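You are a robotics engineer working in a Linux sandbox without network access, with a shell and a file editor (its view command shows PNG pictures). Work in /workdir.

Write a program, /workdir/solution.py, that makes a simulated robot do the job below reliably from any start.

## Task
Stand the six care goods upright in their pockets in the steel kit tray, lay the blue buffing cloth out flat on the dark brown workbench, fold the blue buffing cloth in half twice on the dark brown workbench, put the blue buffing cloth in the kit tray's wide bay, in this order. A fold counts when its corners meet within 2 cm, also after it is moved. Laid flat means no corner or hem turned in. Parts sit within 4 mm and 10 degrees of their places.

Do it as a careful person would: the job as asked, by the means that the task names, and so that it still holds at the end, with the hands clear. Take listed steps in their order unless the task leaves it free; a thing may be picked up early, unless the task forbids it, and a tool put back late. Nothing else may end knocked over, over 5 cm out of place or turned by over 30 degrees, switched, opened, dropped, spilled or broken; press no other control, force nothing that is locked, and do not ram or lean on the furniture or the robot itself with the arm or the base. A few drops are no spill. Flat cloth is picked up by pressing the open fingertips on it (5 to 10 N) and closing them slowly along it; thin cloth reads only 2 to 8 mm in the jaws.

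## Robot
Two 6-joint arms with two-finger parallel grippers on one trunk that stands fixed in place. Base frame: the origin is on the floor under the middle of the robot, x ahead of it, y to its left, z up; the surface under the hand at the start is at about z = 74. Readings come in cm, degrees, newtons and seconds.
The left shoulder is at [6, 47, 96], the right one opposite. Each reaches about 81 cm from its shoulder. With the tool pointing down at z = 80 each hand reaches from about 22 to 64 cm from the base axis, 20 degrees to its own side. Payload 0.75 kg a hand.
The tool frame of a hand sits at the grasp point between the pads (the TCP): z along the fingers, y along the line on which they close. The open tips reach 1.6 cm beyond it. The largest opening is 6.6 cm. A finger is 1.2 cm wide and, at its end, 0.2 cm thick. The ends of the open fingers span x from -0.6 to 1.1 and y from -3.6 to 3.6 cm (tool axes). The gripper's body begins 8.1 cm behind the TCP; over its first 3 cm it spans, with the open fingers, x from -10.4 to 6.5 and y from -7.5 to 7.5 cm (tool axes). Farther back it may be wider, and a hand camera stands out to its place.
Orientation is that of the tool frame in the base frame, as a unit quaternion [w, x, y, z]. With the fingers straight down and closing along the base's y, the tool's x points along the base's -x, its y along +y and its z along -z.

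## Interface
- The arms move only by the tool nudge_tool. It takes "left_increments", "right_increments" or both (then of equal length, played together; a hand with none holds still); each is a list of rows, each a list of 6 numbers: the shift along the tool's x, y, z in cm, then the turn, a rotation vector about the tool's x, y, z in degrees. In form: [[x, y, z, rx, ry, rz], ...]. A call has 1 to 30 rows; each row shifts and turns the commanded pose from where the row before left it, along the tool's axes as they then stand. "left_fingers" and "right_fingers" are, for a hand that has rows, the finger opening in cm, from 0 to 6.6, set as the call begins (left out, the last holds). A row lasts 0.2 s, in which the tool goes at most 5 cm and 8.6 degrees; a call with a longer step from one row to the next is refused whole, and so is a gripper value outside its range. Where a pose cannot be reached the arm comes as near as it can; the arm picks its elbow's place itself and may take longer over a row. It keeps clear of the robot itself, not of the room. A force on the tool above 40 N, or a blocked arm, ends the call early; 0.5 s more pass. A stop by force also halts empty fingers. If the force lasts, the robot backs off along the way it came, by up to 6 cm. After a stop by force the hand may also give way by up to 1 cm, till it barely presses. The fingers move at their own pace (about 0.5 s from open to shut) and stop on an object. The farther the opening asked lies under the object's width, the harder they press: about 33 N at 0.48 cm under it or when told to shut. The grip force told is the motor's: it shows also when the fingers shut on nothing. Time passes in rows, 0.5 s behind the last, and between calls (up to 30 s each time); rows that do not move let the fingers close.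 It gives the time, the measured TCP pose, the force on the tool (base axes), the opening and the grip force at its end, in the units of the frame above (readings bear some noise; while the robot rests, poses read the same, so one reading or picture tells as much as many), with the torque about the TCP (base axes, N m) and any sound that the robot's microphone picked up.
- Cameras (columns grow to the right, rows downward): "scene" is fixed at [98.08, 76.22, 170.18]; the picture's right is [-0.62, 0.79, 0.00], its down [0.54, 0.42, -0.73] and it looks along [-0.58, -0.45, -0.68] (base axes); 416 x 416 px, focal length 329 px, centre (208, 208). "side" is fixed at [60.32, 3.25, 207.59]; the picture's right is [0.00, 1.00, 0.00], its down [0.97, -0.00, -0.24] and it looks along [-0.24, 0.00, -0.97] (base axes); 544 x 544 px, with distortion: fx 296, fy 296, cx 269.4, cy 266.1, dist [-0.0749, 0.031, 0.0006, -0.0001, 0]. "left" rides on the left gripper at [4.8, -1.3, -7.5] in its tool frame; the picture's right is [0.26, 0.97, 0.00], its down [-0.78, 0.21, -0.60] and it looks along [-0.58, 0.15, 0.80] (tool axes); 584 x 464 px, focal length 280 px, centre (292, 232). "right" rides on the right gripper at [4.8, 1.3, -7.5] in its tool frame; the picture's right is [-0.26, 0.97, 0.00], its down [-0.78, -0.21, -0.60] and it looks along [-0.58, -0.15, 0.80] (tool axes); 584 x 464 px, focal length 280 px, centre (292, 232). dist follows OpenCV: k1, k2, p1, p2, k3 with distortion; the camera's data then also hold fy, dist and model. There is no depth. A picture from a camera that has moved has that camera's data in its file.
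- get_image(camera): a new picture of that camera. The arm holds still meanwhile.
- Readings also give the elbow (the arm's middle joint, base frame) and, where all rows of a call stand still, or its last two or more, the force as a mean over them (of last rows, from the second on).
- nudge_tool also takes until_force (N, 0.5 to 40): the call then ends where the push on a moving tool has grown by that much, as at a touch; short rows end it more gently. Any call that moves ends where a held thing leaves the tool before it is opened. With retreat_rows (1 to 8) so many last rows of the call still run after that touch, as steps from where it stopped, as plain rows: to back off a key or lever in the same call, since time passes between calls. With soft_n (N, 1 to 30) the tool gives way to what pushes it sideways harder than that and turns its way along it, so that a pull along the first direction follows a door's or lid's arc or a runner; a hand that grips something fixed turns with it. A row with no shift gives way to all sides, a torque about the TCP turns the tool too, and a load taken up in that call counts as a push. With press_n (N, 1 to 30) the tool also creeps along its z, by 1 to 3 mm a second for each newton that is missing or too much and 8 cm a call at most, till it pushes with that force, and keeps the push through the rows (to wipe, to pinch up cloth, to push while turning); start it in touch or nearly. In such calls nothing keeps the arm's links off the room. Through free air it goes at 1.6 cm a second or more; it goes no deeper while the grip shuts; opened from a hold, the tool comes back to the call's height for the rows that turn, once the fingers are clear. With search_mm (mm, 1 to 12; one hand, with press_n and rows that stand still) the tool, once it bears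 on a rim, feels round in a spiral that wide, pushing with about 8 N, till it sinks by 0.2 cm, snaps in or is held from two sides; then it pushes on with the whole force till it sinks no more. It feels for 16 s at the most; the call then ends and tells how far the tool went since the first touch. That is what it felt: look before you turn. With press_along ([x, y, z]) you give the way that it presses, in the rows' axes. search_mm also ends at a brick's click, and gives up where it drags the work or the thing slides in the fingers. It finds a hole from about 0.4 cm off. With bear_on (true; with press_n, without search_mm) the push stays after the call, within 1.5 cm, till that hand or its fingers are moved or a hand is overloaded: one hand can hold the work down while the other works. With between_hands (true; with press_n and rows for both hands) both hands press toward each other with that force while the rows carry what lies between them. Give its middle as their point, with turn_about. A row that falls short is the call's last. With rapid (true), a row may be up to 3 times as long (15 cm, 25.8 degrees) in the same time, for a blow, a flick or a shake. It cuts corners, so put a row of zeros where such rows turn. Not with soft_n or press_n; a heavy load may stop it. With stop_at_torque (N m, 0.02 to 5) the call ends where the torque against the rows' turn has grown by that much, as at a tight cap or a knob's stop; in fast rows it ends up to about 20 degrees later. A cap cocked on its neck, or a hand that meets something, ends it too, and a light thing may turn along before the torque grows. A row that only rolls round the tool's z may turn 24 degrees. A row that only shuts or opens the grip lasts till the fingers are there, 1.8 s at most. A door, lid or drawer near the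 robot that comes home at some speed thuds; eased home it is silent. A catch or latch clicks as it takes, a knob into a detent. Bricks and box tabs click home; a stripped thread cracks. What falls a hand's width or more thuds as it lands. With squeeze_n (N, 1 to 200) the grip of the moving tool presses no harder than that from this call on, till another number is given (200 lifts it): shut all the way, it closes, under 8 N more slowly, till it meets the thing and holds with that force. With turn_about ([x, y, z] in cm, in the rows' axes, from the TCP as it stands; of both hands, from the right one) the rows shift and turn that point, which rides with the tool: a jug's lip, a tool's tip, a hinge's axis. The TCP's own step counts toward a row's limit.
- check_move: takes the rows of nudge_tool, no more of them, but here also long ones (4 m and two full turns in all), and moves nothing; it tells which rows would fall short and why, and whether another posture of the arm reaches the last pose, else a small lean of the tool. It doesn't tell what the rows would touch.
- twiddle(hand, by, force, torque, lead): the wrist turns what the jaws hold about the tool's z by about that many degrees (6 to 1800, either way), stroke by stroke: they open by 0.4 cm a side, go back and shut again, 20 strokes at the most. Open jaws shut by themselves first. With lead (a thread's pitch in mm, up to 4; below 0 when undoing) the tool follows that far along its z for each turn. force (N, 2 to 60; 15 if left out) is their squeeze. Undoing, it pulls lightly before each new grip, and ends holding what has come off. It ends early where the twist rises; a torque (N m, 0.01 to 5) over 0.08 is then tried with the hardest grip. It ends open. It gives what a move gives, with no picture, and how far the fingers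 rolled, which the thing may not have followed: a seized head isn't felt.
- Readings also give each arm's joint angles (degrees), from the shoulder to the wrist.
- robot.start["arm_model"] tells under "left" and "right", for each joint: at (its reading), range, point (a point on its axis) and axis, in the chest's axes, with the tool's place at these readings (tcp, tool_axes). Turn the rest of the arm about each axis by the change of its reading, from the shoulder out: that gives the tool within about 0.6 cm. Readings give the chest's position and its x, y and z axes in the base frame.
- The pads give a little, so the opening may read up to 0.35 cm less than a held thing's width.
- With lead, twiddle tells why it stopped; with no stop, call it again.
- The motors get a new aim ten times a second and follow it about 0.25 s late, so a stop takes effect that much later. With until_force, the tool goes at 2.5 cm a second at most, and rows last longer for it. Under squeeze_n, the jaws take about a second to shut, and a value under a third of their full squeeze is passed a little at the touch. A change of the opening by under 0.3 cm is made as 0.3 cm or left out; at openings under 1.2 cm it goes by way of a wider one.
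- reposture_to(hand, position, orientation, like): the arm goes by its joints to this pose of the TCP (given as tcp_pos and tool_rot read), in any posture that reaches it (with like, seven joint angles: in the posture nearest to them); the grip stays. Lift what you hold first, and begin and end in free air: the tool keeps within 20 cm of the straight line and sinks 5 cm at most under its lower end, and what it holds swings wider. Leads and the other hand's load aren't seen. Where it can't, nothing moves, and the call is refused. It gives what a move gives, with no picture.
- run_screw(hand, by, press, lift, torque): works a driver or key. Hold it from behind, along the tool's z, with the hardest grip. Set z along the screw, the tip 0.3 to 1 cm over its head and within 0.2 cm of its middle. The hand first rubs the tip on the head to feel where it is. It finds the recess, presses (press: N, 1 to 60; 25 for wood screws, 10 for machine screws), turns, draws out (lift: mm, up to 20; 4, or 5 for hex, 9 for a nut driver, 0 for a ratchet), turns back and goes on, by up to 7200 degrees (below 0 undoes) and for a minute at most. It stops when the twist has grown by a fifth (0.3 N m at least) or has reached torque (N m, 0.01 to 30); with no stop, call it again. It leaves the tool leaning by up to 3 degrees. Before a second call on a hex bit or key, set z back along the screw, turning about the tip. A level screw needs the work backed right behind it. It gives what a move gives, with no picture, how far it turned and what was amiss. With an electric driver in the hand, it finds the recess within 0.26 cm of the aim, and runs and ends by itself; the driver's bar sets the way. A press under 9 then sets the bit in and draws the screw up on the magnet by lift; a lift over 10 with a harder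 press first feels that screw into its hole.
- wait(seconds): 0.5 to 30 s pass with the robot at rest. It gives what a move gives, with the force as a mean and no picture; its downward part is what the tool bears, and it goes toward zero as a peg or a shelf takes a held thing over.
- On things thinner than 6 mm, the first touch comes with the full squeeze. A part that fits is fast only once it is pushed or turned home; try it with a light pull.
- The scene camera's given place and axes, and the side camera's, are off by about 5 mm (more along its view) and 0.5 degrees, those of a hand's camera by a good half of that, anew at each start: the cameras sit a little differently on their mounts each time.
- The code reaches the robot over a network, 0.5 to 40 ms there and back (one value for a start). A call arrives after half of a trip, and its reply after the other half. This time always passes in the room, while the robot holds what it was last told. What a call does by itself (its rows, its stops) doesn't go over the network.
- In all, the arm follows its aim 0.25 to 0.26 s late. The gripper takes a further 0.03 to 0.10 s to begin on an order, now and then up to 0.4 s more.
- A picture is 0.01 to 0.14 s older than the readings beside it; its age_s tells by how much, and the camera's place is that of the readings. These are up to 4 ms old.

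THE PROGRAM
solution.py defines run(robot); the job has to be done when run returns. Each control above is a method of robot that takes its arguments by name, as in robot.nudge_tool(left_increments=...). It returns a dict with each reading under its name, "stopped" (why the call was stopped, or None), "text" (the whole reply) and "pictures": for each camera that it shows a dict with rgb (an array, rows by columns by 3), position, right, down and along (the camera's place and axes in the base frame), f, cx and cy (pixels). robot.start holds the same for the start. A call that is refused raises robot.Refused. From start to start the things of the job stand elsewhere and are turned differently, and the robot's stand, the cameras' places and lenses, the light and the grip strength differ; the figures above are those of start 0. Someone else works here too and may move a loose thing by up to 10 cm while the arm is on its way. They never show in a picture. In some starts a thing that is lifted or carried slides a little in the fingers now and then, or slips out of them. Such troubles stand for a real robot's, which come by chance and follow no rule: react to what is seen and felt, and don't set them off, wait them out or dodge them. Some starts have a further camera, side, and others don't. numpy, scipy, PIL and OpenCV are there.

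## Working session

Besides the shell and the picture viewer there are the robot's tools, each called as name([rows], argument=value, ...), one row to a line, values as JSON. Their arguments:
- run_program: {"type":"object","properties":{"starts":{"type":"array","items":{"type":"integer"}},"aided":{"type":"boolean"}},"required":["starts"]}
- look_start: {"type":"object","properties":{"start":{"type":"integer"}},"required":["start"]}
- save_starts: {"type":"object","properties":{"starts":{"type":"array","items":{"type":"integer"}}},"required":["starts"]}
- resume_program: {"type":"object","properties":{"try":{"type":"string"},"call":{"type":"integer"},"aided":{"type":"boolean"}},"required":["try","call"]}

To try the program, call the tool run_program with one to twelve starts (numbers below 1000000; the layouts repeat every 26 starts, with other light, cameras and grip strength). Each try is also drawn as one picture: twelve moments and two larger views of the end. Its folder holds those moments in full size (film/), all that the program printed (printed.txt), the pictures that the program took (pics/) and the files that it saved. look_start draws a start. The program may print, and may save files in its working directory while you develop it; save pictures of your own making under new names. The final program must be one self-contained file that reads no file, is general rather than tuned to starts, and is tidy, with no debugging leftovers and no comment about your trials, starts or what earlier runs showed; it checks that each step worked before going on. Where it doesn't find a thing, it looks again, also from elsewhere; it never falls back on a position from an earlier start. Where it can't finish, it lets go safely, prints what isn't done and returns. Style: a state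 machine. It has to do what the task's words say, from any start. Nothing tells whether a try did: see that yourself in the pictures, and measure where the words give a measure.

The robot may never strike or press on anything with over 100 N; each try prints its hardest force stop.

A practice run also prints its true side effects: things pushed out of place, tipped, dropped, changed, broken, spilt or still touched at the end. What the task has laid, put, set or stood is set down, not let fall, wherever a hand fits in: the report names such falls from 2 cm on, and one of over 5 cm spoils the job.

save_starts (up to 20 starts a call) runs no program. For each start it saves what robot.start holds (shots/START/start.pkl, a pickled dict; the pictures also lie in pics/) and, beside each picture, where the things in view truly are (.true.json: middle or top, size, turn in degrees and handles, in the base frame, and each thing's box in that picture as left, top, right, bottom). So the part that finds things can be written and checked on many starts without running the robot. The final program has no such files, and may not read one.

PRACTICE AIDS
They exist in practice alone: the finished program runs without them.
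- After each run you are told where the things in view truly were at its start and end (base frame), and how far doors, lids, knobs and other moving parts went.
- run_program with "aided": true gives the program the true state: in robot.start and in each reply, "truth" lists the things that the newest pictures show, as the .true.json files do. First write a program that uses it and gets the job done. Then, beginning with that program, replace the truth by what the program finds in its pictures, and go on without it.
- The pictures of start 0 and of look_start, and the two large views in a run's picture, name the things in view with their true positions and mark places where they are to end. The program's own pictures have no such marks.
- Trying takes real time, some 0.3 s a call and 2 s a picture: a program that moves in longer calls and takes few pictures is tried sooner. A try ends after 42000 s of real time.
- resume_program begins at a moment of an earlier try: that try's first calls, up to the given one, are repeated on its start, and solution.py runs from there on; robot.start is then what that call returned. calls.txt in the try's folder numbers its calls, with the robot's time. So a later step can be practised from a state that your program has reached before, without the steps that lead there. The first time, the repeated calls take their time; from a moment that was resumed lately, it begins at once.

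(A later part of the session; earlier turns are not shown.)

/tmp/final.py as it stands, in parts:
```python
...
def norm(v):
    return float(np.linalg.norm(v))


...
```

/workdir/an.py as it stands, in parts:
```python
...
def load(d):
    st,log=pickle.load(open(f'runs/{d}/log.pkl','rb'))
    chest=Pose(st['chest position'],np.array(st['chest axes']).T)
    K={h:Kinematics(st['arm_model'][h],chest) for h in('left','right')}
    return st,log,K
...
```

```bash
cd /workdir && cat > cz.py <<'EOF'
import sys,glob,re,numpy as np
from numpy import array
for r in sys.argv[1:]:
  for d in sorted(glob.glob('runs/%s_*'%r)):
    out=[]; held=(); c=None
    for l in open(d+'/out.txt',errors='ignore'):
        m=re.match(r'\[(\d+) .*TRUE decide open (\S+) top (\S+) (\[\[.*\]\])',l)
        if m:
            c=np.array(eval(m[4]))
            if float(m[2])>0.85 and held is not None:
                a,b=c[1]-c[0],c[3]-c[0]; out.append('%s%d:'%('+-'[int(a[0]*b[1]-a[1]*b[0]<0)],100*float(m[2]))+','.join('%d%s'%(10*c[i,2],'h'*(i in held)) for i in range(4)))
            elif held is not None and out and out[-1]!='.': out.append('.')
            held=None
        m=re.match(r'\[(\d+) \d+s\]  plan \[(.*?)\] \[(.*?)\]',l)
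        if m and c is not None: held=[int(np.argmin(np.linalg.norm(c[:,:2]-array(m[i].split(),float),axis=1))) for i in(2,3)]
    print(d[5:].replace('start',''),' '.join(out))
EOF
python3 cz.py 179 180 181 182
```

```text
179_38 +88:1h,1,1,6h +88:1,1h,2h,5 +99:1,1h,1h,6 +99:4h,1,1,7h +97:1h,1,1,4h . +92:15,1h,1h,17 +98:6h,1,1,10h +97:2h,1,1,8h . -99:1,14h,3h,1
179_44 -89:1,8h,4h,17 -97:1h,1,11,20h . +99:1h,9,1,1h -87:1,15h,10h,17 -98:1h,1,7,18h . +98:2h,8,1,1h . -95:5h,1,5,16h . +97:1h,8,1,24h .
179_46 +97:1h,1,1,1h +89:-33,1h,1h,-7 +99:1,1h,1h,1 -88:25h,1,1,6h -88:25,1h,1h,6 -92:14h,5,2,4h . +96:1,1h,-1h,3 .
179_49 -99:1h,1,2,4h . +86:20h,8,12,1h +86:15,4h,1h,1 +97:1h,1,1,1h
180_28 -96:1h,6,1,-8h -96:1,1h,1h,1 -99:1h,1,1,1h . +97:7,1h,1h,8 . -89:2,1h,1h,1 -91:2h,1,1,1h . +100:1h,7,2,14h . +86:1,16h,1h,1 +90:1h,22,1,1h +93:1,13h,1h,3 . -98:2h,1,1,1h
180_30 -88:1,13h,19h,1 -93:1h,15,2,1h -92:1,16h,1h,1 -98:1,12h,1h,1 -94:1h,13,3,1h . +98:4h,1,3,12h +98:4,1h,3h,12 . -88:13h,12,6,1h -94:1,14h,4h,1 .
180_32 +93:3h,1,1,8h . -94:3h,1,1,1h -95:1,6h,1h,1 -95:4h,5,1,1h . +95:13h,1,8,13h +96:7h,1,3,5h +97:11,1h,6h,2 . -90:1,6h,3h,1 -99:1h,12,1,1h -97:1,8h,1h,1
180_39 -91:1,1h,1h,1 -90:1h,1,1,1h . +90:10h,8,1,4h +100:10,14h,1h,16 . +92:7h,6,1,1h . -91:1h,2,7,6h -92:1,7h,6h,9 -89:3h,10,2,1h
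181_55 -99:1h,1,8,9h . -99:1h,1,7,9h . -98:1h,1,1,8h . -95:1h,1,8,9h . -98:1h,1,1,10h
181_60 -92:4h,39,1,7h -97:2h,22,1,5h -95:1h,7,1,1h -98:2,9h,2h,9
181_64 +97:15h,1,6,10h . +99:4h,1,1,17h . +98:4h,1,1,14h . +89:1,1h,9h,10 +87:2h,6,3,10h +91:1,1h,1h,11 +87:1h,1,5,10h
181_70 +96:2h,11,1,1h +98:3,13h,1h,1 +98:2,13h,1h,1 +94:1h,13,1,1h . +89:1,9h,2h,1 +92:1h,10,2,1h +86:2,11h,1h,1 .
182_102 +88:3,1h,1h,1 +89:3h,1,1,1h +98:3h,1,1,1h . +95:6,14h,7h,7 +98:1h,14,8,1h +95:1,1h,4h,3 +99:4h,14,1,1h . +98:5h,15,11,6h +97:1h,15,8h,1 +91:9,1h,1h,1 +99:10h,15,1,4h
182_89 -96:4,3h,15h,12 . +89:10,7h,20h,1 +93:13h,7,2,1h
182_92 -97:3,2h,1h,12 . +91:1,1h,15h,1 . +88:11,1h,1h,1 +91:11,1h,1h,1 +92:11,1h,3h,1 +92:6h,1,1,1h . -97:1h,14,1,13h
182_96 -99:1,3h,2h,25 -99:1h,4,2,15h . -86:1h,1,9,16h -88:1,1h,5h,18 . -93:9,1h,6h,1 -90:6h,1,6,1h -94:7,5h,1h,1 -96:1h,3,1,4h . +99:12,16h,2h,1 +96:3h,15,1,1h +97:2,18h,7h,1 +99:3h,18,1,1h .
```

```bash
cd /workdir && cat > cz2.py <<'EOF'
import sys,glob,re,pickle,numpy as np
for r in sys.argv[1:]:
  for d in sorted(glob.glob('runs/%s_*'%r)):
    L=pickle.load(open(d+'/log.pkl','rb'))['log']; out=[]; last=None
    for e in L:
        t=[t for t in e['truth'] or [] if 'blue' in t['name']]
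        if e.get('tag') in('set','swept') and t:
            z=','.join('%d'%round(10*(c[2]-74)) for c in t[0]['own_corners'])
            out.append('%d[%s]%s'%(e['n'],e.get('note'),z if z!=last else '')); last=z
    print(d[5:],' '.join(out))
EOF
python3 cz2.py 179 180 | cut -c1-900; grep -n -A26 "def sweep\|def groom" bak/src_180/[hik]_*.py | grep -v "^--" | cut -d- -f3- | head -70
```

```text
179_start38 219[0.3]1,1,1,6 221[0.2] 224[0.0] 226[0.4] 290[0.2]4,1,1,7 292[0.6] 295[-0.2] 297[0.5] 363[0.6]1,1,1,4 365[0.5] 368[0.2] 370[0.5] 586[0.5]6,1,1,10 588[0.8] 591[-0.1] 593[0.5] 659[0.6]2,1,1,8 661[0.7] 664[-0.6] 666[1.4] 676[-6.2]4,1,1,8 691[0.4] 693[0.7] 696[-0.1] 698[0.9] 708[-6.2]4,1,-5,8 726[-0.0] 728[0.9] 731[0.4] 733[0.9] 735[0.9] 808[0.7]1,14,3,1 810[0.9] 813[1.1] 815[1.1]
179_start44 209[0.7]1,1,11,20 211[0.9] 214[1.6] 216[1.5] 286[0.9]1,9,1,1 288[2.1] 298[-5.1]1,9,1,-12 311[0.8] 313[1.9] 315[1.9] 392[0.2]1,1,7,18 394[0.8] 397[2.1] 405[-5.2]1,1,7,19 419[0.2] 421[0.8] 424[2.0] 426[2.0] 502[0.5]2,8,1,1 504[2.4] 515[-5.1]2,8,1,-17 528[0.5] 530[2.0] 532[2.0] 601[0.0]5,1,5,16 603[0.5] 606[1.5] 608[1.5] 687[0.5]1,8,1,24 689[2.3] 697[-6.2]1,8,1,4 712[0.7] 714[0.9] 717[0.5] 719[0.2]
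179_start46 160[0.3]1,1,1,1 162[0.2] 165[0.3] 167[1.9] 175[-4.3]-33,1,1,-7 229[1.0]1,1,1,1 231[1.0] 314[1.3]14,5,2,4 316[1.1] 571[2.5]1,1,-1,3 583[-5.0]1,1,1,3 596[2.1] 606[-5.1]1,1,1,2 619[2.0] 630[-4.9] 643[2.1] 645[2.1]
179_start49 194[0.8]1,1,2,4 196[0.3] 207[0.8] 209[0.2] 220[0.5] 222[0.2] 233[0.8] 235[0.2] 246[0.8] 248[0.3] 251[0.6] 253[-0.1] 739[2.7]1,1,1,1 747[-5.0] 758[2.1] 768[-4.9] 779[2.1] 790[2.1] 799[-4.8] 810[2.2] 812[2.0]
180_start28 465[0.3]1,1,1,1 467[0.8] 480[0.3] 482[0.7] 485[4.1] 546[0.3] 548[0.3] 551[2.0] 573[0.3] 575[0.4] 578[1.6] 580[0.6] 647[0.6]7,1,1,8 649[0.0] 652[0.7] 654[3.0] 757[0.6]2,1,1,1 759[1.2] 762[2.0] 764[1.4] 840[0.7]1,7,2,14 842[0.5] 845[0.4] 847[0.6] 1204[2.0]2,1,1,1 1232[0.4]3,1,1,1 1234[1.1] 1237[0.6] 1239[0.5]
180_start30 752[0.1]1,15,2,1 754[0.9] 782[0.6] 784[0.0] 787[0.5] 789[0.5] 894[0.4]1,12,1,1 896[1.3] 1034[0.8]4,1,3,12 1036[0.7] 1039[0.3] 1041[1.3] 1054[0.8] 1056[0.5] 1059[0.3] 1061[1.4] 1176[0.8]1,14,4,1 1178[0.9] 1206[1.0]1,12,5,1 1208[0.1] 1211[1.8] 1214[0.6]
180_start32 784[1.8]3,1,1,8 786[0.5] 789[0.7] 791[0.6] 1012[0.6]13,1,8,13 1014[0.1] 1017[0.6] 1019[0.9] 1086[1.1]7,1,3,5 1088[0.6] 1091[0.4] 1094[0.7] 1165[1.8]11,1,6,2 1167[0.5] 1170[0.3] 1172[1.0] 1286[0.6]1,12,1,1 1288[1.0] 1356[0.5]1,8,1,1 1358[0.3] 1361[0.5] 1363[0.7]
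180_start39 1116[0.6]10,14,1,16 1119[0.4] 1123[1.0] 1125[0.4] 1271[5.6]7,6,1,1 1273[-0.1] 1276[0.3] 1278[0.8]
bak/src_180/k_cloth.py:207:    def groom(self):
        """Look closely at each corner, and sweep out those that are turned in. One that stays so is tucked under."""
        frame, worst = self.sheet.rectangle()[0], 0.0
        for arm, far in itertools.product(sorted(self.arms, key=lambda arm: norm(arm.tool.p - frame.p)), (1, -1)):
            corner, ways = self.sheet.hems_meet(far, arm.sign)[0], -(frame.R[:, :2] * (far, arm.sign)).T
            view, shift = self.hands.glance(self.sheet, arm, corner, ways[0], -ways[1])
            corner, missing = self.close_up(view, 0.15).turned_in(corner + shift, ways)
            P('  corner', arm.side, far, 'missing %.2f' % missing); LOG[-1].update(tag='set', at=corner + 3 * unit(ways.sum(0)), note='%.1f' % missing)
            worst = max(worst, missing)
            if 0.85 < missing < self.swept.get((arm, far), np.inf) - 0.4:
                self.swept[arm, far] = missing
                plan = plan_sweeping(self.world, (arm, self.body.other(arm)), self.sheet, corner, unit(ways.sum(0)), missing)
                if plan:
                    return self.sweep(*plan)
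        if worst > 1.15:
            return self.turn_over
        CLOTH('groomed')
        self.done, self.holds = 1, [None]
        return self.fold_once

bak/src_180/k_cloth.py:227:    def sweep(self, stroke, pin):
        P('SWEEP', stroke[0].point[:2], stroke[-1].point[:2], stroke[0].lean, 'pin', pin.point[:2], pin.lean)
        self.hands.set_down_on(stroke[0], 0.6)
        self.hands.set_down_on(pin, SPREAD)
        self.hands.slide([pin], None, 9)
        self.hands.stroke(stroke, 2.5)
        self.hands.stroke([pin], 4)
        return self.inspect

    # folding it and putting it away

    def fold_once(self):
        """Lift the cloth by the middles of its short hems, so that its halves hang together, and lay it down as a strip.

        The half that ends beneath also makes the crease's loop, so it gets a little more of the width."""
        if not self.attempt("first fold", 25):
            return None
        plan = plan_first_fold(self.world, self.arms, self.sheet)
        if plan is None:
            return self.make_room(self.spread)
        middles, carry, lay = plan
        P('FOLD1', [(p.point[:2], round(p.yaw), p.lean) for p in carry.pinches], 'lay', lay.frame.p[:2], round(heading(lay.frame.R[:, 0])), lay.way, 'cost %.1f' % lay.cost)
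        carry = self.take(carry, middles, 17.0, -V.get('aside', 0.85) * lay.way * self.sheet.rectangle()[0].R[:, 0])
        span = carry.station[4]
        self.expect(lay, WIDTH / 2 + 3, LENGTH + 3)
        self.hands.carry(carry, lay.lifting(carry, span))
        self.body.wait(1.0)
```

```bash
cd /workdir && ls -t exp | head -5; sed -n '/^def main/,$p' runs/177_start19/solution.py | tail -42 | cut -c1-220; grep -a "K \|TRUE" runs/177_start19/out.txt | cut -c1-150 | head -20
```

```text
x1.py
v1.py
s1.py
p2.py
p1.py
        job=Job(robot); JOBS.append(job); job.run(job.wake); state='finish'
    else:
        job,state=revive(); JOBS.append(job); V.update(variant())
        for k in V:
            if k.isupper(): setattr(FaceGrip,k,V[k])
    if isinstance(job,Job):
        job=ClothJob(job); state='chart_bench'
    job.run(getattr(job,state)); job.job.finish(); P('END',job.done,dict(job.attempts))
def run(robot):
    robot=Spy(robot)
    try: main(robot)
    except Exception:
        import traceback; P(traceback.format_exc()); print('EXC')
    P('real',time.time()-T0)
    dump()
def cs():
    for cam in JOBS[0].body.fixed_cameras:
        SPY[0].get_image(camera=cam)
        if true('blue'): break
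    return np.array(true('blue')[0]['own_corners'])
def lab(s):
    body,hands,sheet=s.body,s.hands,s.sheet; c0=cs(); mid=c0.mean(0)
    mine=[sheet.corner(a,b)[0] for a in(1,-1) for b in(1,-1)]
    for k,(cmd,hold) in V['T'].items():
        c=min(mine,key=lambda p:norm(p-c0[k])); arm=s.left if c[1]>0 else s.right
        inward=unit(unit(flat(c0[(k+1)%4]-c0[k]))+unit(flat(c0[k-1]-c0[k])))
        body.park(body.other(arm))
        pinch=min([Pinch(s.world,arm,c+V.get('deep',4.3)*inward,heading(inward)+f) for f in(90,-90)],key=lambda p:p.cost)
        pinch=pinch.shifted(hands.sight(sheet,pinch,c,6.0))
        hands.press(pinch,SPREAD,7); shut=pinch.nudged(inward*SPREAD/2)
        with contextlib.suppress(Slip): hands.slide([shut],cmd,7)
        with contextlib.suppress(Slip): body.follow({arm:[shut.pressing(4)]+arm.line([shut.tool.shifted(5*UP)],1.5,seed=shut.joints)},None,free=False)
        P('K',k,cmd,hold,'opening',arm.opening,'grip',arm.grip)
        if hold: body.wait(hold)
        P('  held',(cs()[k]-c0[k]).round(1),(cs()[k]-c0[k])@inward) if hold else None
        body.move(arm,[shut.tool.shifted(0.6*UP)],1.5,free=False)
        body.set_fingers([arm],SPREAD)
        q=pinch.lookout_joints
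        hands.look_from(arm,q); LOG[-1]['tag']='set'; d=cs()[k]-c0[k]; P('  free in %.1f z %.1f'%(d@inward,d[2]))
        hands.set_down_on(shut,1.5); hands.slide([shut.nudged(-inward*2.3)],5.5,4)
        hands.look_from(arm,q); LOG[-1]['tag']='set'; d=cs()[k]-c0[k]; P('  ironed in %.1f z %.1f'%(d@inward,d[2]))
ClothJob.fold_once=lab
[241 449s] K 1 0.36 20 opening 0.34 grip 0.2
[266 492s] K 0 0.36 20 opening 0.37 grip 0.1
[294 543s] K 2 0.45 20 opening 0.43 grip 0.0
```

```bash
cd /workdir; grep -a "K \|held \|free in\|ironed" runs/17[67]_start19/out.txt | cut -c6-90; echo; grep -a -A1 "SWEEP" runs/180_start3[02]/out.txt | grep -a SWEEP | cut -c6-120; sed -n '/^class Body/,$p' src/c_arm.py
```

```text
176_start19/out.txt:[239 447s] K 1 0.0 20 opening 0.25 grip 6.2
176_start19/out.txt:[242 467s]   held [2.8 2.7 4.1] 3.88960978065851
176_start19/out.txt:[248 471s]   free in 1.6 z -0.1
176_start19/out.txt:[259 481s]   ironed in -2.6 z 0.1
176_start19/out.txt:[265 490s] K 0 0.0 20 opening 0.0 grip 25.7
176_start19/out.txt:[268 511s]   held [-2.7 -1.6  0. ] 0.7493692651843734
176_start19/out.txt:[274 515s]   free in 0.7 z 0.0
176_start19/out.txt:[282 522s]   ironed in -0.7 z 0.0
176_start19/out.txt:[291 539s] K 2 0.0 0 opening 0.03 grip 0.0
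176_start19/out.txt:[297 543s]   free in 1.7 z 0.0
176_start19/out.txt:[307 552s]   ironed in -2.5 z 0.8
177_start19/out.txt:[241 449s] K 1 0.36 20 opening 0.34 grip 0.2
177_start19/out.txt:[244 469s]   held [2.9 2.8 3.5] 4.030983176452574
177_start19/out.txt:[250 473s]   free in 1.1 z 0.0
177_start19/out.txt:[258 480s]   ironed in -2.2 z 0.1
177_start19/out.txt:[266 492s] K 0 0.36 20 opening 0.37 grip 0.1
177_start19/out.txt:[269 512s]   held [-1.8 -1.6  0. ] 0.11894811544026639
177_start19/out.txt:[275 516s]   free in 0.1 z 0.0
177_start19/out.txt:[285 525s]   ironed in -2.6 z 0.0
177_start19/out.txt:[294 543s] K 2 0.45 20 opening 0.43 grip 0.0
177_start19/out.txt:[297 563s]   held [ 0.7 -4.1  0. ] 3.482020782090885
177_start19/out.txt:[303 567s]   free in 3.5 z 0.0
177_start19/out.txt:[312 575s]   ironed in 0.7 z 0.0

180_start30/out.txt:[754 1164s] SWEEP [ 45.01 -29.04] [ 43.16 -36.12] 0.0 pin [51.64 -3.78] 32.0
180_start30/out.txt:[896 1426s] SWEEP [ 34.2  -30.44] [ 30.12 -37.21] 0.0 pin [47.47 -8.4 ] 35.0
180_start30/out.txt:[1178 1914s] SWEEP [ 35.47 -30.17] [ 32.01 -36.7 ] 0.0 pin [47.67 -7.13] 32.0
180_start32/out.txt:[1288 1961s] SWEEP [ 36.18 -31.36] [ 32.79 -38.1 ] 0.0 pin [47.85 -8.16] 35.0
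class Body:
    """The robot: moves of one or both arms, grips and pictures."""

    def __init__(self, robot):
        self.robot = robot
        self.left, self.right = Arm("left", robot.start), Arm("right", robot.start)
        self.arms = (self.left, self.right)
        self.fixed_cameras = [name for name in ("side", "scene") if name in robot.start["pictures"]]
        self.bench_tints = {}

    def other(self, arm):
        return self.right if arm is self.left else self.left

    def note(self, reply):
        for arm in self.arms:
            arm.note(reply)

    def synchronise(self, arm, lift=0.0):
        """Make the command a known pose again, close to where the arm stands."""
        for rise in (lift, lift + 1.5, lift + 4.0):
            q = arm.model.inverse(arm.read.shifted(rise * UP), arm.q)
            if q is None:
                continue
            aim = arm.aim_for(q, np.zeros(6))
            pose = arm.model.forward(aim)
            like = np.insert(aim, 2, 0.0).tolist()
            try:
                self.note(self.robot.reposture_to(hand=arm.side, position=pose.p.tolist(),
                                                  orientation=to_quaternion(pose.R), like=like))
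            except self.robot.Refused:
                continue
            arm.command, arm.aim, arm.goal, arm.drift = pose, aim, q, np.zeros(6)
            return
        arm.goal, arm.drift = arm.q.copy(), np.zeros(6)
        arm.aim = arm.aim_for(arm.q, arm.drift)
        arm.command = arm.model.forward(arm.aim)

    def send(self, rows, fingers=None, **options):
        """Play rows, given for each arm, together; raises Slip if a call ends early."""
        length = max(len(own) for own in rows.values())
        for first in range(0, length, 30):
            call = dict(options)
            for arm, own in rows.items():
                call[arm.side + "_increments"] = (own + [[0.0] * 6] * (length - len(own)))[first:first + 30]
                if fingers is not None:
                    call[arm.side + "_fingers"] = float(fingers)
            try:
                reply = self.robot.nudge_tool(**call)
                self.note(reply)
                stopped = reply["stopped"] or next((key for key in reply if "out of reach" in key), None)
            except self.robot.Refused as refusal:
                stopped = str(refusal)
            if stopped:
                for arm in rows:
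                    self.synchronise(arm, 0.5)
                raise Slip(stopped)

    def follow(self, joints, fingers=None, free=True, **options):
        """Take each arm along its list of joint readings."""
        if any(path is None for path in joints.values()):
            raise Trouble("the hand cannot go there")
        before = {arm: arm.q for arm in joints}
        self.send({arm: arm.rows_along(path) for arm, path in joints.items()}, fingers, **options)
        if free:
            for arm in joints:
                arm.learn_give(np.abs(arm.q - before[arm]) > 1.5)

    def move(self, arm, poses, step=3.0, fingers=None, free=True):
        """Take the tool along straight lines through the poses."""
        self.follow({arm: arm.line(poses, step)}, fingers, free)

    def move_both(self, poses, step=3.0, fingers=None, free=True):
        """Take several tools along straight lines through their poses, in step with each other."""
        joints = {arm: [arm.goal] for arm in poses}
        for stage in zip(*poses.values()):
            count = max(arm.pieces(arm.tool_at(joints[arm][-1]), pose, step) for arm, pose in zip(poses, stage))
            for arm, pose in zip(poses, stage):
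                part = arm.line([pose], step, count, joints[arm][-1])
                if part is None:
                    raise Trouble("the %s hand cannot go there" % arm.side)
                joints[arm] += part
        self.follow({arm: path[1:] for arm, path in joints.items()}, fingers, free)

    def travel(self, arm, q, clear=87.0, fingers=None):
        """Swing the arm by its joints to q, raising it on the way so that the gripper stays above `clear`."""
        if q is None:
            raise Trouble("the %s hand cannot go there" % arm.side)
        lowest = lambda joints: arm.tool_at(joints).apply(GRIPPER)[:, 2].min()
        clear = min(clear, lowest(arm.goal) - 0.3, lowest(q) - 0.3)
        for raised in (0, 6, 12, 18, 26, 36):
            middle = (arm.goal + q) / 2 - vec(0, raised, 0, 0, 0, 0)
            path = arm.sweep(middle) + arm.sweep(q, middle) if raised else arm.sweep(q)
            if min(lowest(joints) for joints in path) >= clear:
                break
        self.follow({arm: path}, fingers)

    def park(self, arm):
        """Take the hand up and out to its own side."""
        pose = Pose(vec(24, 66 * arm.sign, 106), pointing_down(45 * arm.sign))
        if norm(arm.tool.p - pose.p) > 5:
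            self.rise(arm)
            self.travel(arm, arm.joints_for(pose, np.zeros(6)))

    def rise(self, arm, clear=85.0):
        """Lift the hand straight up until the whole gripper is above `clear`."""
        tool = arm.tool_at(arm.goal)
        lacking = clear - tool.apply(GRIPPER)[:, 2].min()
        if lacking > 0.5:
            joints = arm.line([tool.shifted(lacking * UP)], 2.5) or arm.sweep(arm.goal - vec(0, lacking * 1.2, 0, 0, 0, 0))
            self.follow({arm: joints}, free=False)

    def settle(self, arms, tolerance, tries=4):
        """Work against friction until each tool is within `tolerance` of its goal."""
        for _ in range(tries):
            rows = {}
            for arm in arms:
                miss = arm.goal - arm.q
                if norm(arm.tool.apply([0, 0, 3]) - arm.tool_at(arm.goal).apply([0, 0, 3])) > tolerance:
                    turned = (np.abs(miss) > 0.12) & (miss * arm.drift < 0)
                    wanted = np.where(turned, np.sign(miss), arm.drift)
                    aim = arm.aim + np.clip(miss, -3, 3) * 0.9 + 0.6 * arm.give[:, 1] * (wanted - arm.drift)
                    arm.drift = wanted
                    rows[arm] = [arm.row_to(aim)]
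            if not rows:
                return
            self.send(rows)

    def fingers(self, arms, opening, **options):
        """Open or shut the fingers, with the joints eased first so that the jolt does not move them on."""
        for arm in arms:
            arm.drift = np.zeros(6)
        self.send({arm: [arm.row_to(arm.aim_for(arm.goal, arm.drift))] for arm in arms})
        self.set_fingers(arms, opening, **options)

    def set_fingers(self, arms, opening, **options):
        self.send({arm: [[0.0] * 6] for arm in arms}, opening, **options)

    def wait(self, seconds):
        self.note(self.robot.wait(seconds=seconds))

    def picture(self, camera):
        view = View(self.robot.get_image(camera=camera)["pictures"][camera])
        tints = self.bench_tints.setdefault(camera, [])
        if len(tints) < 12:
            tints += [tint for tint in [view.measure_bench()] if tint is not None]
        if tints:
            view.bench_tint = np.median(tints, axis=0)
        return view

    def look(self, arm):
        """A picture from a hand's camera at its calibrated pose, with the fingers masked."""
        view = self.picture(arm.side)
        view.q = arm.q.copy()
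        view.pose = arm.camera_at(arm.q)[0]
        tool = arm.tool
        for side in (-1, 1):
            view.hide(tool.apply(finger_points(side, arm.opening)), 18 if arm.mount is arm.given_mount else 6)
        return view


def fit_mount(arm, views):
    """The camera's true place on the gripper, from the open fingers' outline in several pictures."""
    view = copy.copy(views[0])
    brightest = np.percentile([v.shade for v in views], 80, axis=0).astype(np.float32)
    points, tangents, outward = finger_edges(OPEN)
    fault = np.zeros(6)
    for reach in (24, 14, 8, 4, 3):
        view.pose = arm.given_mount.moved(fault)
        pixels, normals = view.normals(points, tangents, outward)
        steps, values = profiles(brightest, pixels, normals, reach + 1)
        offsets, found = peaks(steps[1:-1], values[:, 2:] - values[:, :-2], 0.05, 0.4, np.diff(np.exp(values))[:, 1:])
        edges = pixels + offsets[:, None] * normals

        def misses(x):
            seen = view.pixels(arm.given_mount.moved(x).local(points))
            return ((seen - edges) * normals).sum(1)[found] / (reach / 4)

        fault = robust_fit(misses, fault, spread(0.3, 0.3, 0.4, 0.3, 0.3, 0.3))[0]
    return arm.given_mount.moved(fault)
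```

```bash
cd /workdir && cat > cz3.py <<'EOF'
import sys,glob,re,pickle,numpy as np
rows=[]
for r in sys.argv[1:]:
  for d in sorted(glob.glob('runs/%s_*'%r)):
    L=pickle.load(open(d+'/log.pkl','rb'))['log']
    for e in L:
        t=[t for t in e['truth'] or [] if 'blue' in t['name']]
        if e.get('tag')=='set' and t and 'at' in e and not(d.endswith('92') and 460<e['n']<690):
            c=np.array(t[0]['own_corners']); k=np.argmin(np.linalg.norm(c-e['at'],axis=1)); U=lambda v:v/np.linalg.norm(v)
            u=U(U(c[(k+1)%4]-c[k])+U(c[k-1]-c[k])); u[2]=0; v=e['pose'][0]-(e['at']-3*u)
            rows.append((round(c[k,2]-74,1),k%2,round(-v@u/v[2],1),e['note']))
for k in(1,0):
    for lo,hi in((0.55,0.95),(0.95,1.25),(1.25,3)):
        print('weak' if k else 'strong',lo,' '.join('%s:%s'%(r[2],r[3]) for r in sorted(rows,key=lambda r:r[2]) if r[1]==k and lo<r[0]<hi))
    print(' low',' '.join(sorted(r[3] for r in rows if r[1]==k and 0<r[0]<0.55)))
EOF
python3 cz3.py 180 182
```

```text
weak 0.55 -0.2:0.6 -0.2:0.6 -0.2:1.8 -0.2:0.8 -0.1:0.5 -0.1:0.4
weak 0.95 -0.3:0.7 -0.2:1.3 -0.2:0.1 -0.1:1.3 -0.1:1.4 -0.1:1.0
weak 1.25 -0.9:0.6 -0.4:1.5 -0.3:1.0 -0.3:1.3 -0.3:1.1 -0.3:1.2 -0.3:1.6 -0.2:0.7 -0.2:0.9 -0.2:0.4 -0.2:1.0 -0.2:1.8 -0.2:1.5 -0.2:2.0 -0.2:0.6 -0.2:1.9 -0.2:1.5 -0.2:1.6 -0.1:0.9 -0.1:0.0 -0.1:1.3
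 low 0.1 0.2 0.3 0.3 0.3 0.4 0.4 0.4 0.4 0.5 0.6 0.6 0.7 0.7 0.7 0.8 0.8 0.8 0.9 1.0 1.0 1.1 1.1 1.1 1.1 1.1 1.2 1.6 1.8 1.8 1.8 2.0 2.0 2.0 2.2 2.5 3.0 4.1 5.6
strong 0.55 -0.3:0.7 -0.3:0.4 -0.2:0.1 -0.2:0.5 -0.1:0.3
strong 0.95 -0.3:0.6 -0.3:0.7 -0.3:0.4 -0.1:0.3
strong 1.25 -0.2:0.6 -0.2:0.0
 low -0.0 -0.1 -0.1 0.0 0.1 0.1 0.3 0.3 0.3 0.3 0.3 0.3 0.3 0.3 0.3 0.3 0.4 0.4 0.4 0.4 0.4 0.4 0.4 0.4 0.5 0.5 0.5 0.5 0.5 0.5 0.5 0.6 0.6 0.6 0.6 0.6 0.6 0.6 0.6 0.7 0.7 0.7 0.7 0.7 0.8 0.8 0.8 1.0 1.3 1.4
```

```bash
cd /workdir && grep -a -A5 "FOLD1" runs/182_start92/out.txt | cut -c1-170 | sed -n '1,5p;71,76p'; grep -a -B32 -A22 "TROUBLE carry" runs/182_start96/out.txt | grep -av "tray share\|seated" | cut -c1-170
```

```text
[458 709s] FOLD1 [(array([42.09,  2.74]), -93, 0.0), (array([ 40.02, -31.24]), 87, 0.0)] lay [ 35.5 -29.5] 6 -1 cost 8.3
[460 713s]   offset [-0.16 -0.  ] misfit 2.7 cloth 350
[460 713s]   line 0.63 at 0.38
[460 713s]   phase 3.3,1.3
[460 713s] TROUBLE fold_once the left hand does not reach the cloth
[692 1225s] FOLD1 [(array([42.07,  3.47]), -93, -5), (array([ 40.04, -31.17]), 87, 0.0)] lay [ 35.5 -29.5] 6 -1 cost 8.3
[694 1229s]   offset [-0. -0.] misfit 1.4 cloth 345
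[694 1229s]   line 0.63 at 0.40
[694 1229s]   phase 3.0,1.1
[696 1232s]   pressed left lean -5 [0.  0.  0.1] F 9.2
[697 1234s]   aside [ 0.13 -0.04] 0.12
[273 341s] PLAN jar left lean 0 askew 0 width 4.9 pocket 2 [52.23 20.71 76.  ] -> [35.89 50.04 74.4 ] cost 6.1
[275 347s]   close look 0.92 [ -0.09  -0.     0.04   0.01  -0.04 -14.24] [0.93]
[278 350s]   standoff 1.00 0.93
[280 351s]   at grasp 0.93 1.00 [ 0.01 -0.01  0.12 -0.09 -0.29 -0.  ] tool miss [ 0.2  -0.09  0.27 -0.13 -0.54 -0.03]
[284 355s]   gripped 4.72 33.2 [-0.04  0.1   0.23  0.09  0.23  0.09]
[286 356s]   held 0.93 0.99 [ 0.09  0.01 -0.21 -0.13  0.3   0.05] 4.72
[288 361s]   held 0.89 0.98 [-0.05 -0.02  0.02  0.32 -0.56  0.09] 4.72
[291 364s]   held 0.86 0.97 [ 0.02  0.03 -0.01 -0.39  0.24  0.02] 4.72
[291 364s]   ABOVE 24 [ 9.27 -0.    0.  ] [ 0.31 -0.28  0.25 -0.45 -0.69 -0.02] doubt 0.03
[292 365s]   DIP [ 0.11 -0.1   0.04 -0.11 -0.02  0.23] [ 0.8 -1.1  1.7]
[294 368s]   held 0.89 1.00 [ 0.   -0.01  0.    0.2   0.07  0.08] 4.72
[294 368s]   UPRIGHT [ 0.29  0.02  0.1   0.18 -0.43  0.29] [0.6 0.1 0.6]
[295 369s]   HOME 0.05 [-0.26  0.    0.13] [-2.3 -0.8 10.6]
[296 369s]   held 0.91 1.00 [ 0.06 -0.01 -0.03  0.06  0.71  0.07] 4.72
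[305 376s]   TRUE [([35.0, 50.3, 76.4], -46.0, 0)] [40.59 40.67  0.  ]
[305 376s]   caught [0.91 0.77] [-0.09  0.04  0.11 -0.44 -0.62  0.04]
[305 376s]   caught [0.91 0.8 ] [ 0.2   0.04 -0.26 -1.25 -4.36 -0.26]
[305 376s] PLAN bar left lean 0 askew 0 width 2.2 pocket 3 [40.89 52.22 79.5 ] -> [40.92 52.27 74.4 ] cost 1.4
[307 380s]   close look 0.74 [ 0.17 -0.1  -0.01 -0.01  0.01  0.88] [0.8, 0.73]
[307 380s] PLAN bar left lean 0 askew 0 width 2.2 pocket 3 [41.41 48.26 79.5 ] -> [40.92 52.27 74.4 ] cost 1.5
[309 381s]   close look 0.77 [-0.16  0.04 -0.   -0.    0.08 -0.14] [0.63]
[312 382s]   standoff 1.00 0.76
[314 384s]   at grasp 0.74 0.87 [-0.09 -0.01  0.04 -0.3   0.06 -2.1 ] tool miss [ 0.04  0.13  0.28 -0.05 -0.44 -1.87]
[318 388s]   gripped 2.11 33.1 [ 0.04 -0.05 -0.04 -0.17 -0.18  0.08]
[320 389s]   held 0.91 0.84 [ 0.31  0.    0.36  0.14  7.07 -0.34] 2.21
[321 389s] EXTRA nudge_tool {'stopped in row 1 (left hand)': 'the held thing left the tool; the commanded pose is now the measured one'}
[321 389s] STOPPED nudge_tool stopped in row 1 (left hand): the held thing left the tool; the commanded pose is now the measured one
[322 390s] TROUBLE carry stopped in row 1 (left hand): the held thing left the tool; the commanded pose is now the measured one
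[335 406s]   caught [0.57 0.66] [  0.4    0.11   0.98   5.7  -14.44   2.45]
[335 406s]   caught [0.57 0.65] [ 0.1   0.06  1.15  2.97 -9.56  0.23]
[335 406s]   caught [0.79] [ 0.09  0.11 -0.19 -0.63 -0.8  -0.58]
[335 406s]   caught [0.22] [  0.     0.     1.18 -14.35 -16.68  -0.  ]
[335 406s] brush 0 0.0 [49.45 50.98 76.9 ] -86 True
[335 406s] block 1 0.0 [45.24 50.66 76.7 ] -86 True
[335 406s] jar 2 0.0 [35.62 49.94 76.4 ] -86 True
[335 406s] bar 3 0.0 [40.79 52.24 77.5 ] -86 True
[335 406s] bottle 5 0.0 [30.21 49.53 78.8 ] -86 True
[335 406s] bar None 0.94 [39.57 43.6  75.51] -70 False
```

```bash
cd /workdir && cat src/e_goods.py
```

```text
# ---------------------------------------------------------------- the goods

PAD = vec(0.35, 0.0, 0.6)


def block_points(half_x, half_y, low, high, radius):
    """A box with rounded edges."""
    bulges = [unit(v) for v in box_points((0, 1), (0, 1), (0, 1))[1:]]
    core = vec(half_x, half_y, (high - low) / 2) - radius
    return np.array([signs * (core + radius * bulge) + (low + high) / 2 * UP
                     for signs in box_points((-1, 1), (-1, 1), (-1, 1)) for bulge in bulges])


def round_points(*rings):
    """A turned shape from (radius, height) rings."""
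    return np.array([radius * direction(angle) + z * UP for radius, z in rings for angle in range(0, 360, 10)])


def solid_distances(points, half, round_about_z=False):
    """Signed distances from a box or cylinder about the origin."""
    beyond = np.abs(points) - half
    if round_about_z:
        beyond = np.column_stack([np.hypot(points[:, 0], points[:, 1]) - half[0], beyond[:, 2]])
    return np.linalg.norm(np.maximum(beyond, 0), axis=1) + np.minimum(beyond.max(1), 0)


class Kind:
    """A sort of good: convex coloured parts stacked along z from its foot."""

    def __init__(self, name, size, grips, symmetry, key, parts, squeeze=32):
        self.name, self.size, self.symmetry, self.key, self.parts = name, vec(*size), symmetry, key, parts
        self.squeeze = squeeze
        self.grip, self.high_grip = grips
        self.points = np.vstack([points for _, points in parts])
        self.middle = size[2] / 2 * UP

    def postures(self, upright):
        """The ways it can rest on the bench."""
        if upright:
            return [about_z(yaw) for yaw in range(0, self.symmetry or 1, 15)]
        tips = [(0, 90, 0)] + [(90, 0, 0)] * (self.symmetry == 180) + [(180, 0, 0)] * (self.name in ("jar", "brush"))
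        return [about_z(yaw) @ turn(tip) for tip in tips for yaw in range(0, 360, 20)]


KINDS = {kind.name: kind for kind in (
    Kind("brush", (5.6, 1.6, 5.0), (3.3, 3.4), 180, "cream",
         [("wood", block_points(2.8, 0.8, 0, 3.5, 0.25)), ("cream", block_points(2.55, 0.62, 3.5, 5.0, 0.02))]),
    Kind("block", (5.0, 2.8, 4.6), (3.4, 3.8), 180, "pink", [("pink", block_points(2.5, 1.4, 0, 4.6, 0.35))]),
    Kind("jar", (4.9, 4.9, 4.0), (3.35, 3.45), 0, "yellow",
         [("yellow", round_points((2.31, 0), (2.41, 0.1), (2.41, 2.9))), (None, round_points((2.45, 2.9), (2.45, 3.98))),
          ("yellow", round_points((2.0, 4.0)))]),
    Kind("bar", (2.2, 2.2, 6.2), (4.7, 5.3), 90, "green", [("green", block_points(1.1, 1.1, 0, 6.2, 0.2))]),
    Kind("bottle", (3.2, 3.2, 8.8), (4.4, 5.6), 0, "red",
         [("white", round_points((1.3, 0), (1.51, 0.09), (1.6, 0.3), (1.6, 2.6))),
          ("red", round_points((1.6, 2.6), (1.6, 5.6))), ("white", round_points((1.6, 5.6), (1.6, 6.15), (0.8, 7.1))),
          ("red", round_points((1.07, 7.3), (1.07, 8.7), (0.97, 8.8)))], squeeze=22))}


class Thing:
    """One good at a pose; `pocket` is the number of the pocket that it stands in, `checked` once it was seen there."""

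    def __init__(self, kind, pose, pocket=None, checked=False):
        self.kind, self.pose, self.pocket, self.checked = kind, pose, pocket, checked
        self.score, self.sharpness, self.sunk = 0.0, 0.0, FOAM - FLOOR

    @property
    def middle(self):
        return self.pose.apply(self.kind.middle)

    @property
    def points(self):
        return self.pose.apply(self.kind.points)

    @property
    def upright(self):
        return self.pose.R[2, 2] > 0.9

    def at(self, pose):
        """A thing like it at another pose; in a pocket, the foam hides it up to the height that it has `sunk`."""
        thing = Thing(self.kind, pose, self.pocket)
        thing.sunk = FOAM - pose.p[2]
        return thing

    def distances(self, points):
        """How far each point is from its body."""
        return solid_distances(self.pose.local(points) - self.kind.middle, self.kind.size / 2, not self.kind.symmetry)

    def drawn(self, view):
        """Its parts as the camera sees them, the farthest first: colour, outline corners (own frame) and their pixels."""
        eye = self.pose.local(view.pose.p)[2]
        drawn = []
        for colour, points in sorted(self.kind.parts, key=lambda part: -abs(part[1][:, 2].mean() - eye)
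                                     + np.ptp(part[1][:, 2]) / 2):
            if self.pocket is not None:
                points = np.maximum(points, (-9, -9, self.sunk))
            pixels = view.project(self.pose.apply(points))
            hull = cv2.convexHull(pixels.astype(np.float32), returnPoints=False)[:, 0]
            drawn.append((colour, points[hull], pixels[hull]))
        return drawn

    def agreement(self, view):
        """How well its colours fill its outline and end there, from 0 to 1."""
        drawn = self.drawn(view)
        corners = np.vstack([pixels for _, _, pixels in drawn])
        margin = int(3 + 0.08 * np.ptp(corners, axis=0).max())
        low, high = (np.clip(edge, 0, view.size).astype(int) for edge in (corners.min(0) - margin, corners.max(0) + margin))
        if (high - low < 3).any():
            return 0.0
        window = np.s_[low[1]:high[1], low[0]:high[0]]
        labels = np.zeros((high - low)[::-1], np.uint8)
        for number, (_, _, pixels) in enumerate(drawn, 1):
            cv2.fillConvexPoly(labels, np.round((pixels - low) * 16).astype(np.int32), number, shift=4)
        shown = view.hidden[window] == 0
        ring = (cv2.dilate(labels, np.ones((2 * margin + 1,) * 2, np.uint8)) > 0) & (labels == 0) & shown
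        area = matched = 0.0
        for number, (colour, _, _) in enumerate(drawn, 1):
            if colour:
                inside = (labels == number) & shown
                area += inside.sum()
                matched += view.likeness(colour)[window][inside].sum()
        spilled = sum(view.likeness(colour)[window][ring].sum() for colour in {part[0] for part in drawn} - {None, "white"})
        return float(matched / max(area + spilled, 0.25 * cv2.contourArea(cv2.convexHull(corners.astype(np.float32))), 1))

    def edges(self, view, reach):
        """Points of its outline (own frame), and where and across which normal the picture shows each."""
        drawn, found = self.drawn(view), []
        for number, (colour, corners, pixels) in enumerate(drawn):
            if colour is None or len(corners) < 3:
                continue
            sides = np.roll(pixels, -1, 0) - pixels
            lengths = np.linalg.norm(sides, axis=1) + 1e-9
            places = np.interp(np.linspace(0, lengths.sum(), int(np.clip(lengths.sum() / 3, 24, 90)), endpoint=False),
                               np.append(0, np.cumsum(lengths)), np.arange(len(lengths) + 1))
            index, share = places.astype(int), places[:, None] % 1
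            points = corners[index] * (1 - share) + np.roll(corners, -1, 0)[index] * share
            world, normals = self.pose.apply(points), (sides / lengths[:, None])[index, ::-1] * vec(1, -1)
            at = view.project(world)
            aside = normals @ view.pose.R[:, :2].T * (4 * view.pose.local(world)[:, 2:] / view.focal[0])
            free = view.frames(at, reach + 2) & ~view.covered(world + aside) & ~view.covered(world - aside)
            for _, _, nearer in drawn[number + 1:]:
                outline = nearer.astype(np.float32)
                free &= np.array([cv2.pointPolygonTest(outline, tuple(p), True) < -1.5 for p in at])
            steps, likeness = profiles(view.likeness(colour), at, normals, reach + 1)
            colours = profiles(view.smooth, at, normals, reach + 1)[1]
            offsets, seen = peaks(steps[1:-1], likeness[:, :-2] - likeness[:, 2:], 0.15, 0.3,
                                  np.linalg.norm(colours[:, 2:] - colours[:, :-2], axis=2))
            found.append([values[free & seen] for values in (points, at + offsets[:, None] * normals, normals)])
        return [np.vstack(values) for values in zip(*found)]

    def fit(self, view, axes, deviations, slack=1.0):
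        """Refit its pose to the picture, given how far it may be off along and about `axes`; `slack` is in cm."""
        start, middle = self.pose, self.middle
        centred = Pose(middle, axes).inverse() @ start
        posed = lambda x: Pose(middle, axes) @ Pose(x[:3], turn(x[3:])) @ centred
        scale = view.focal[0] / max(view.pose.local(middle)[2], 5.0)
        fault = np.zeros(6)
        for share in (1.0, 0.6, 0.35, 0.2, 0.0):
            reach = int(np.clip(slack * share * scale, 3, 30))
            points, edges, normals = self.edges(view, reach)
            self.sharpness = 0.0
            if len(points) < 12:
                break
            misses = lambda x: ((view.project(posed(x).apply(points)) - edges) * normals).sum(1) / (reach / 3)
            fault, miss, _ = robust_fit(misses, fault, spread(*deviations), 3)
            self.sharpness = float((np.abs(miss) < 1.5).mean())
            self.pose = posed(fault)
        self.score = self.agreement(view)
        return self

    def refit(self, view, slack=1.0):
        """Refit it as standing or lying on a level surface."""
        return self.fit(view, np.eye(3), (1.5, 1.5, 0.03, 0.1, 0.1, 20), slack)

    def refit_held(self, view, tool):
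        """Refit it between the fingers, where it may have slid along them or swung round."""
        fitted = lambda thing: thing.fit(view, tool.R, (0.4, 0.1, 0.4, 0.7, 5, 0.7), 0.7)
        start, pad = self.pose, Pose(tool.apply(PAD), tool.R)
        if fitted(self).score > 0.8 and self.sharpness > 0.9:
            return self
        guesses = [self.at(pad @ Pose(slide, turn((0, swing, 0))) @ pad.inverse() @ start)
                   for swing in range(-45, 46, 15) for slide in box_points((-0.8, 0, 0.8), (0,), (-0.8, 0, 0.8))]
        guesses = sorted(guesses, key=lambda guess: -guess.agreement(view))[:4]
        return max([self] + [fitted(guess) for guess in guesses],
                   key=lambda thing: thing.score + 0.4 * thing.sharpness + 0.02 * (thing is self))


def resting(kind, R, xy, level=BENCH):
    """A thing that rests with the axes R, its middle above xy."""
    return Thing(kind, Pose(np.append(xy - (R @ kind.middle)[:2], level - (kind.points @ R[2]).min()), R))


def caught(thing, view):
    """A seated thing as it fits a view best if it is tilted, with one side of its foot raised."""
    guesses = []
    for tilt, way, rise in itertools.product((12, 22), range(0, 360, 45), (0, 0.7)):
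        R = turn(tilt * direction(way))
        guesses.append(thing.at(thing.pose @ Pose((rise - (thing.kind.points @ R[2]).min()) * UP, R)))
    return max(guesses, key=lambda guess: guess.agreement(view)).fit(view, np.eye(3), (0.2, 0.2, 0.4, 6, 6, 2), 0.5)


def spot(view, kind, within, level=BENCH, upright=True):
    """Things of a kind that a view shows resting on a level where `within(point)` holds, the clearest first."""
    mask = cv2.morphologyEx((view.likeness(kind.key) > 0.5).astype(np.uint8) * (1 - view.hidden), cv2.MORPH_OPEN,
                            np.ones((2, 2), np.uint8))
    _, _, stats, centres = cv2.connectedComponentsWithStats(mask)
    things = []
    for area, centre in zip(stats[1:, 4], centres[1:]):
        place = view.on_level(centre, level + 2.5)[0]
        size = area * (view.pose.local(place)[2] / view.focal[0]) ** 2
        if area < 6 or not 1.0 < size < 70 or not within(place):
            continue
        guesses = []
        for R in kind.postures(upright):
            rested = resting(kind, R, np.zeros(2), level)
            for colour, points in kind.parts:
                if colour == kind.key:
                    anchor = rested.pose.apply(points.mean(0))
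                    guesses.append(Thing(kind, rested.pose.shifted(view.on_level(centre, anchor[2])[0] - anchor)))
        for guess in guesses:
            guess.score = guess.agreement(view)
        guesses = sorted((guess for guess in guesses if guess.score > 0.25), key=lambda guess: -guess.score)
        things += [guess.refit(view) for guess in guesses[:2 if upright else 5]]
    return distinct(things)


def distinct(things, views=()):
    """Of the things that claim the same place, the one that fits best, also in the other views that show it."""

    def merit(thing):
        scores = [thing.agreement(view) for view in views if view.shows(view.project(thing.points)).mean() > 0.8]
        return thing.score + (0.7 * np.mean(scores) if scores else 0.5)

    kept = []
    for thing in sorted(things, key=merit, reverse=True):
        if all(norm(thing.middle - other.middle) > 3.0 for other in kept):
            kept.append(thing)
    return kept
```

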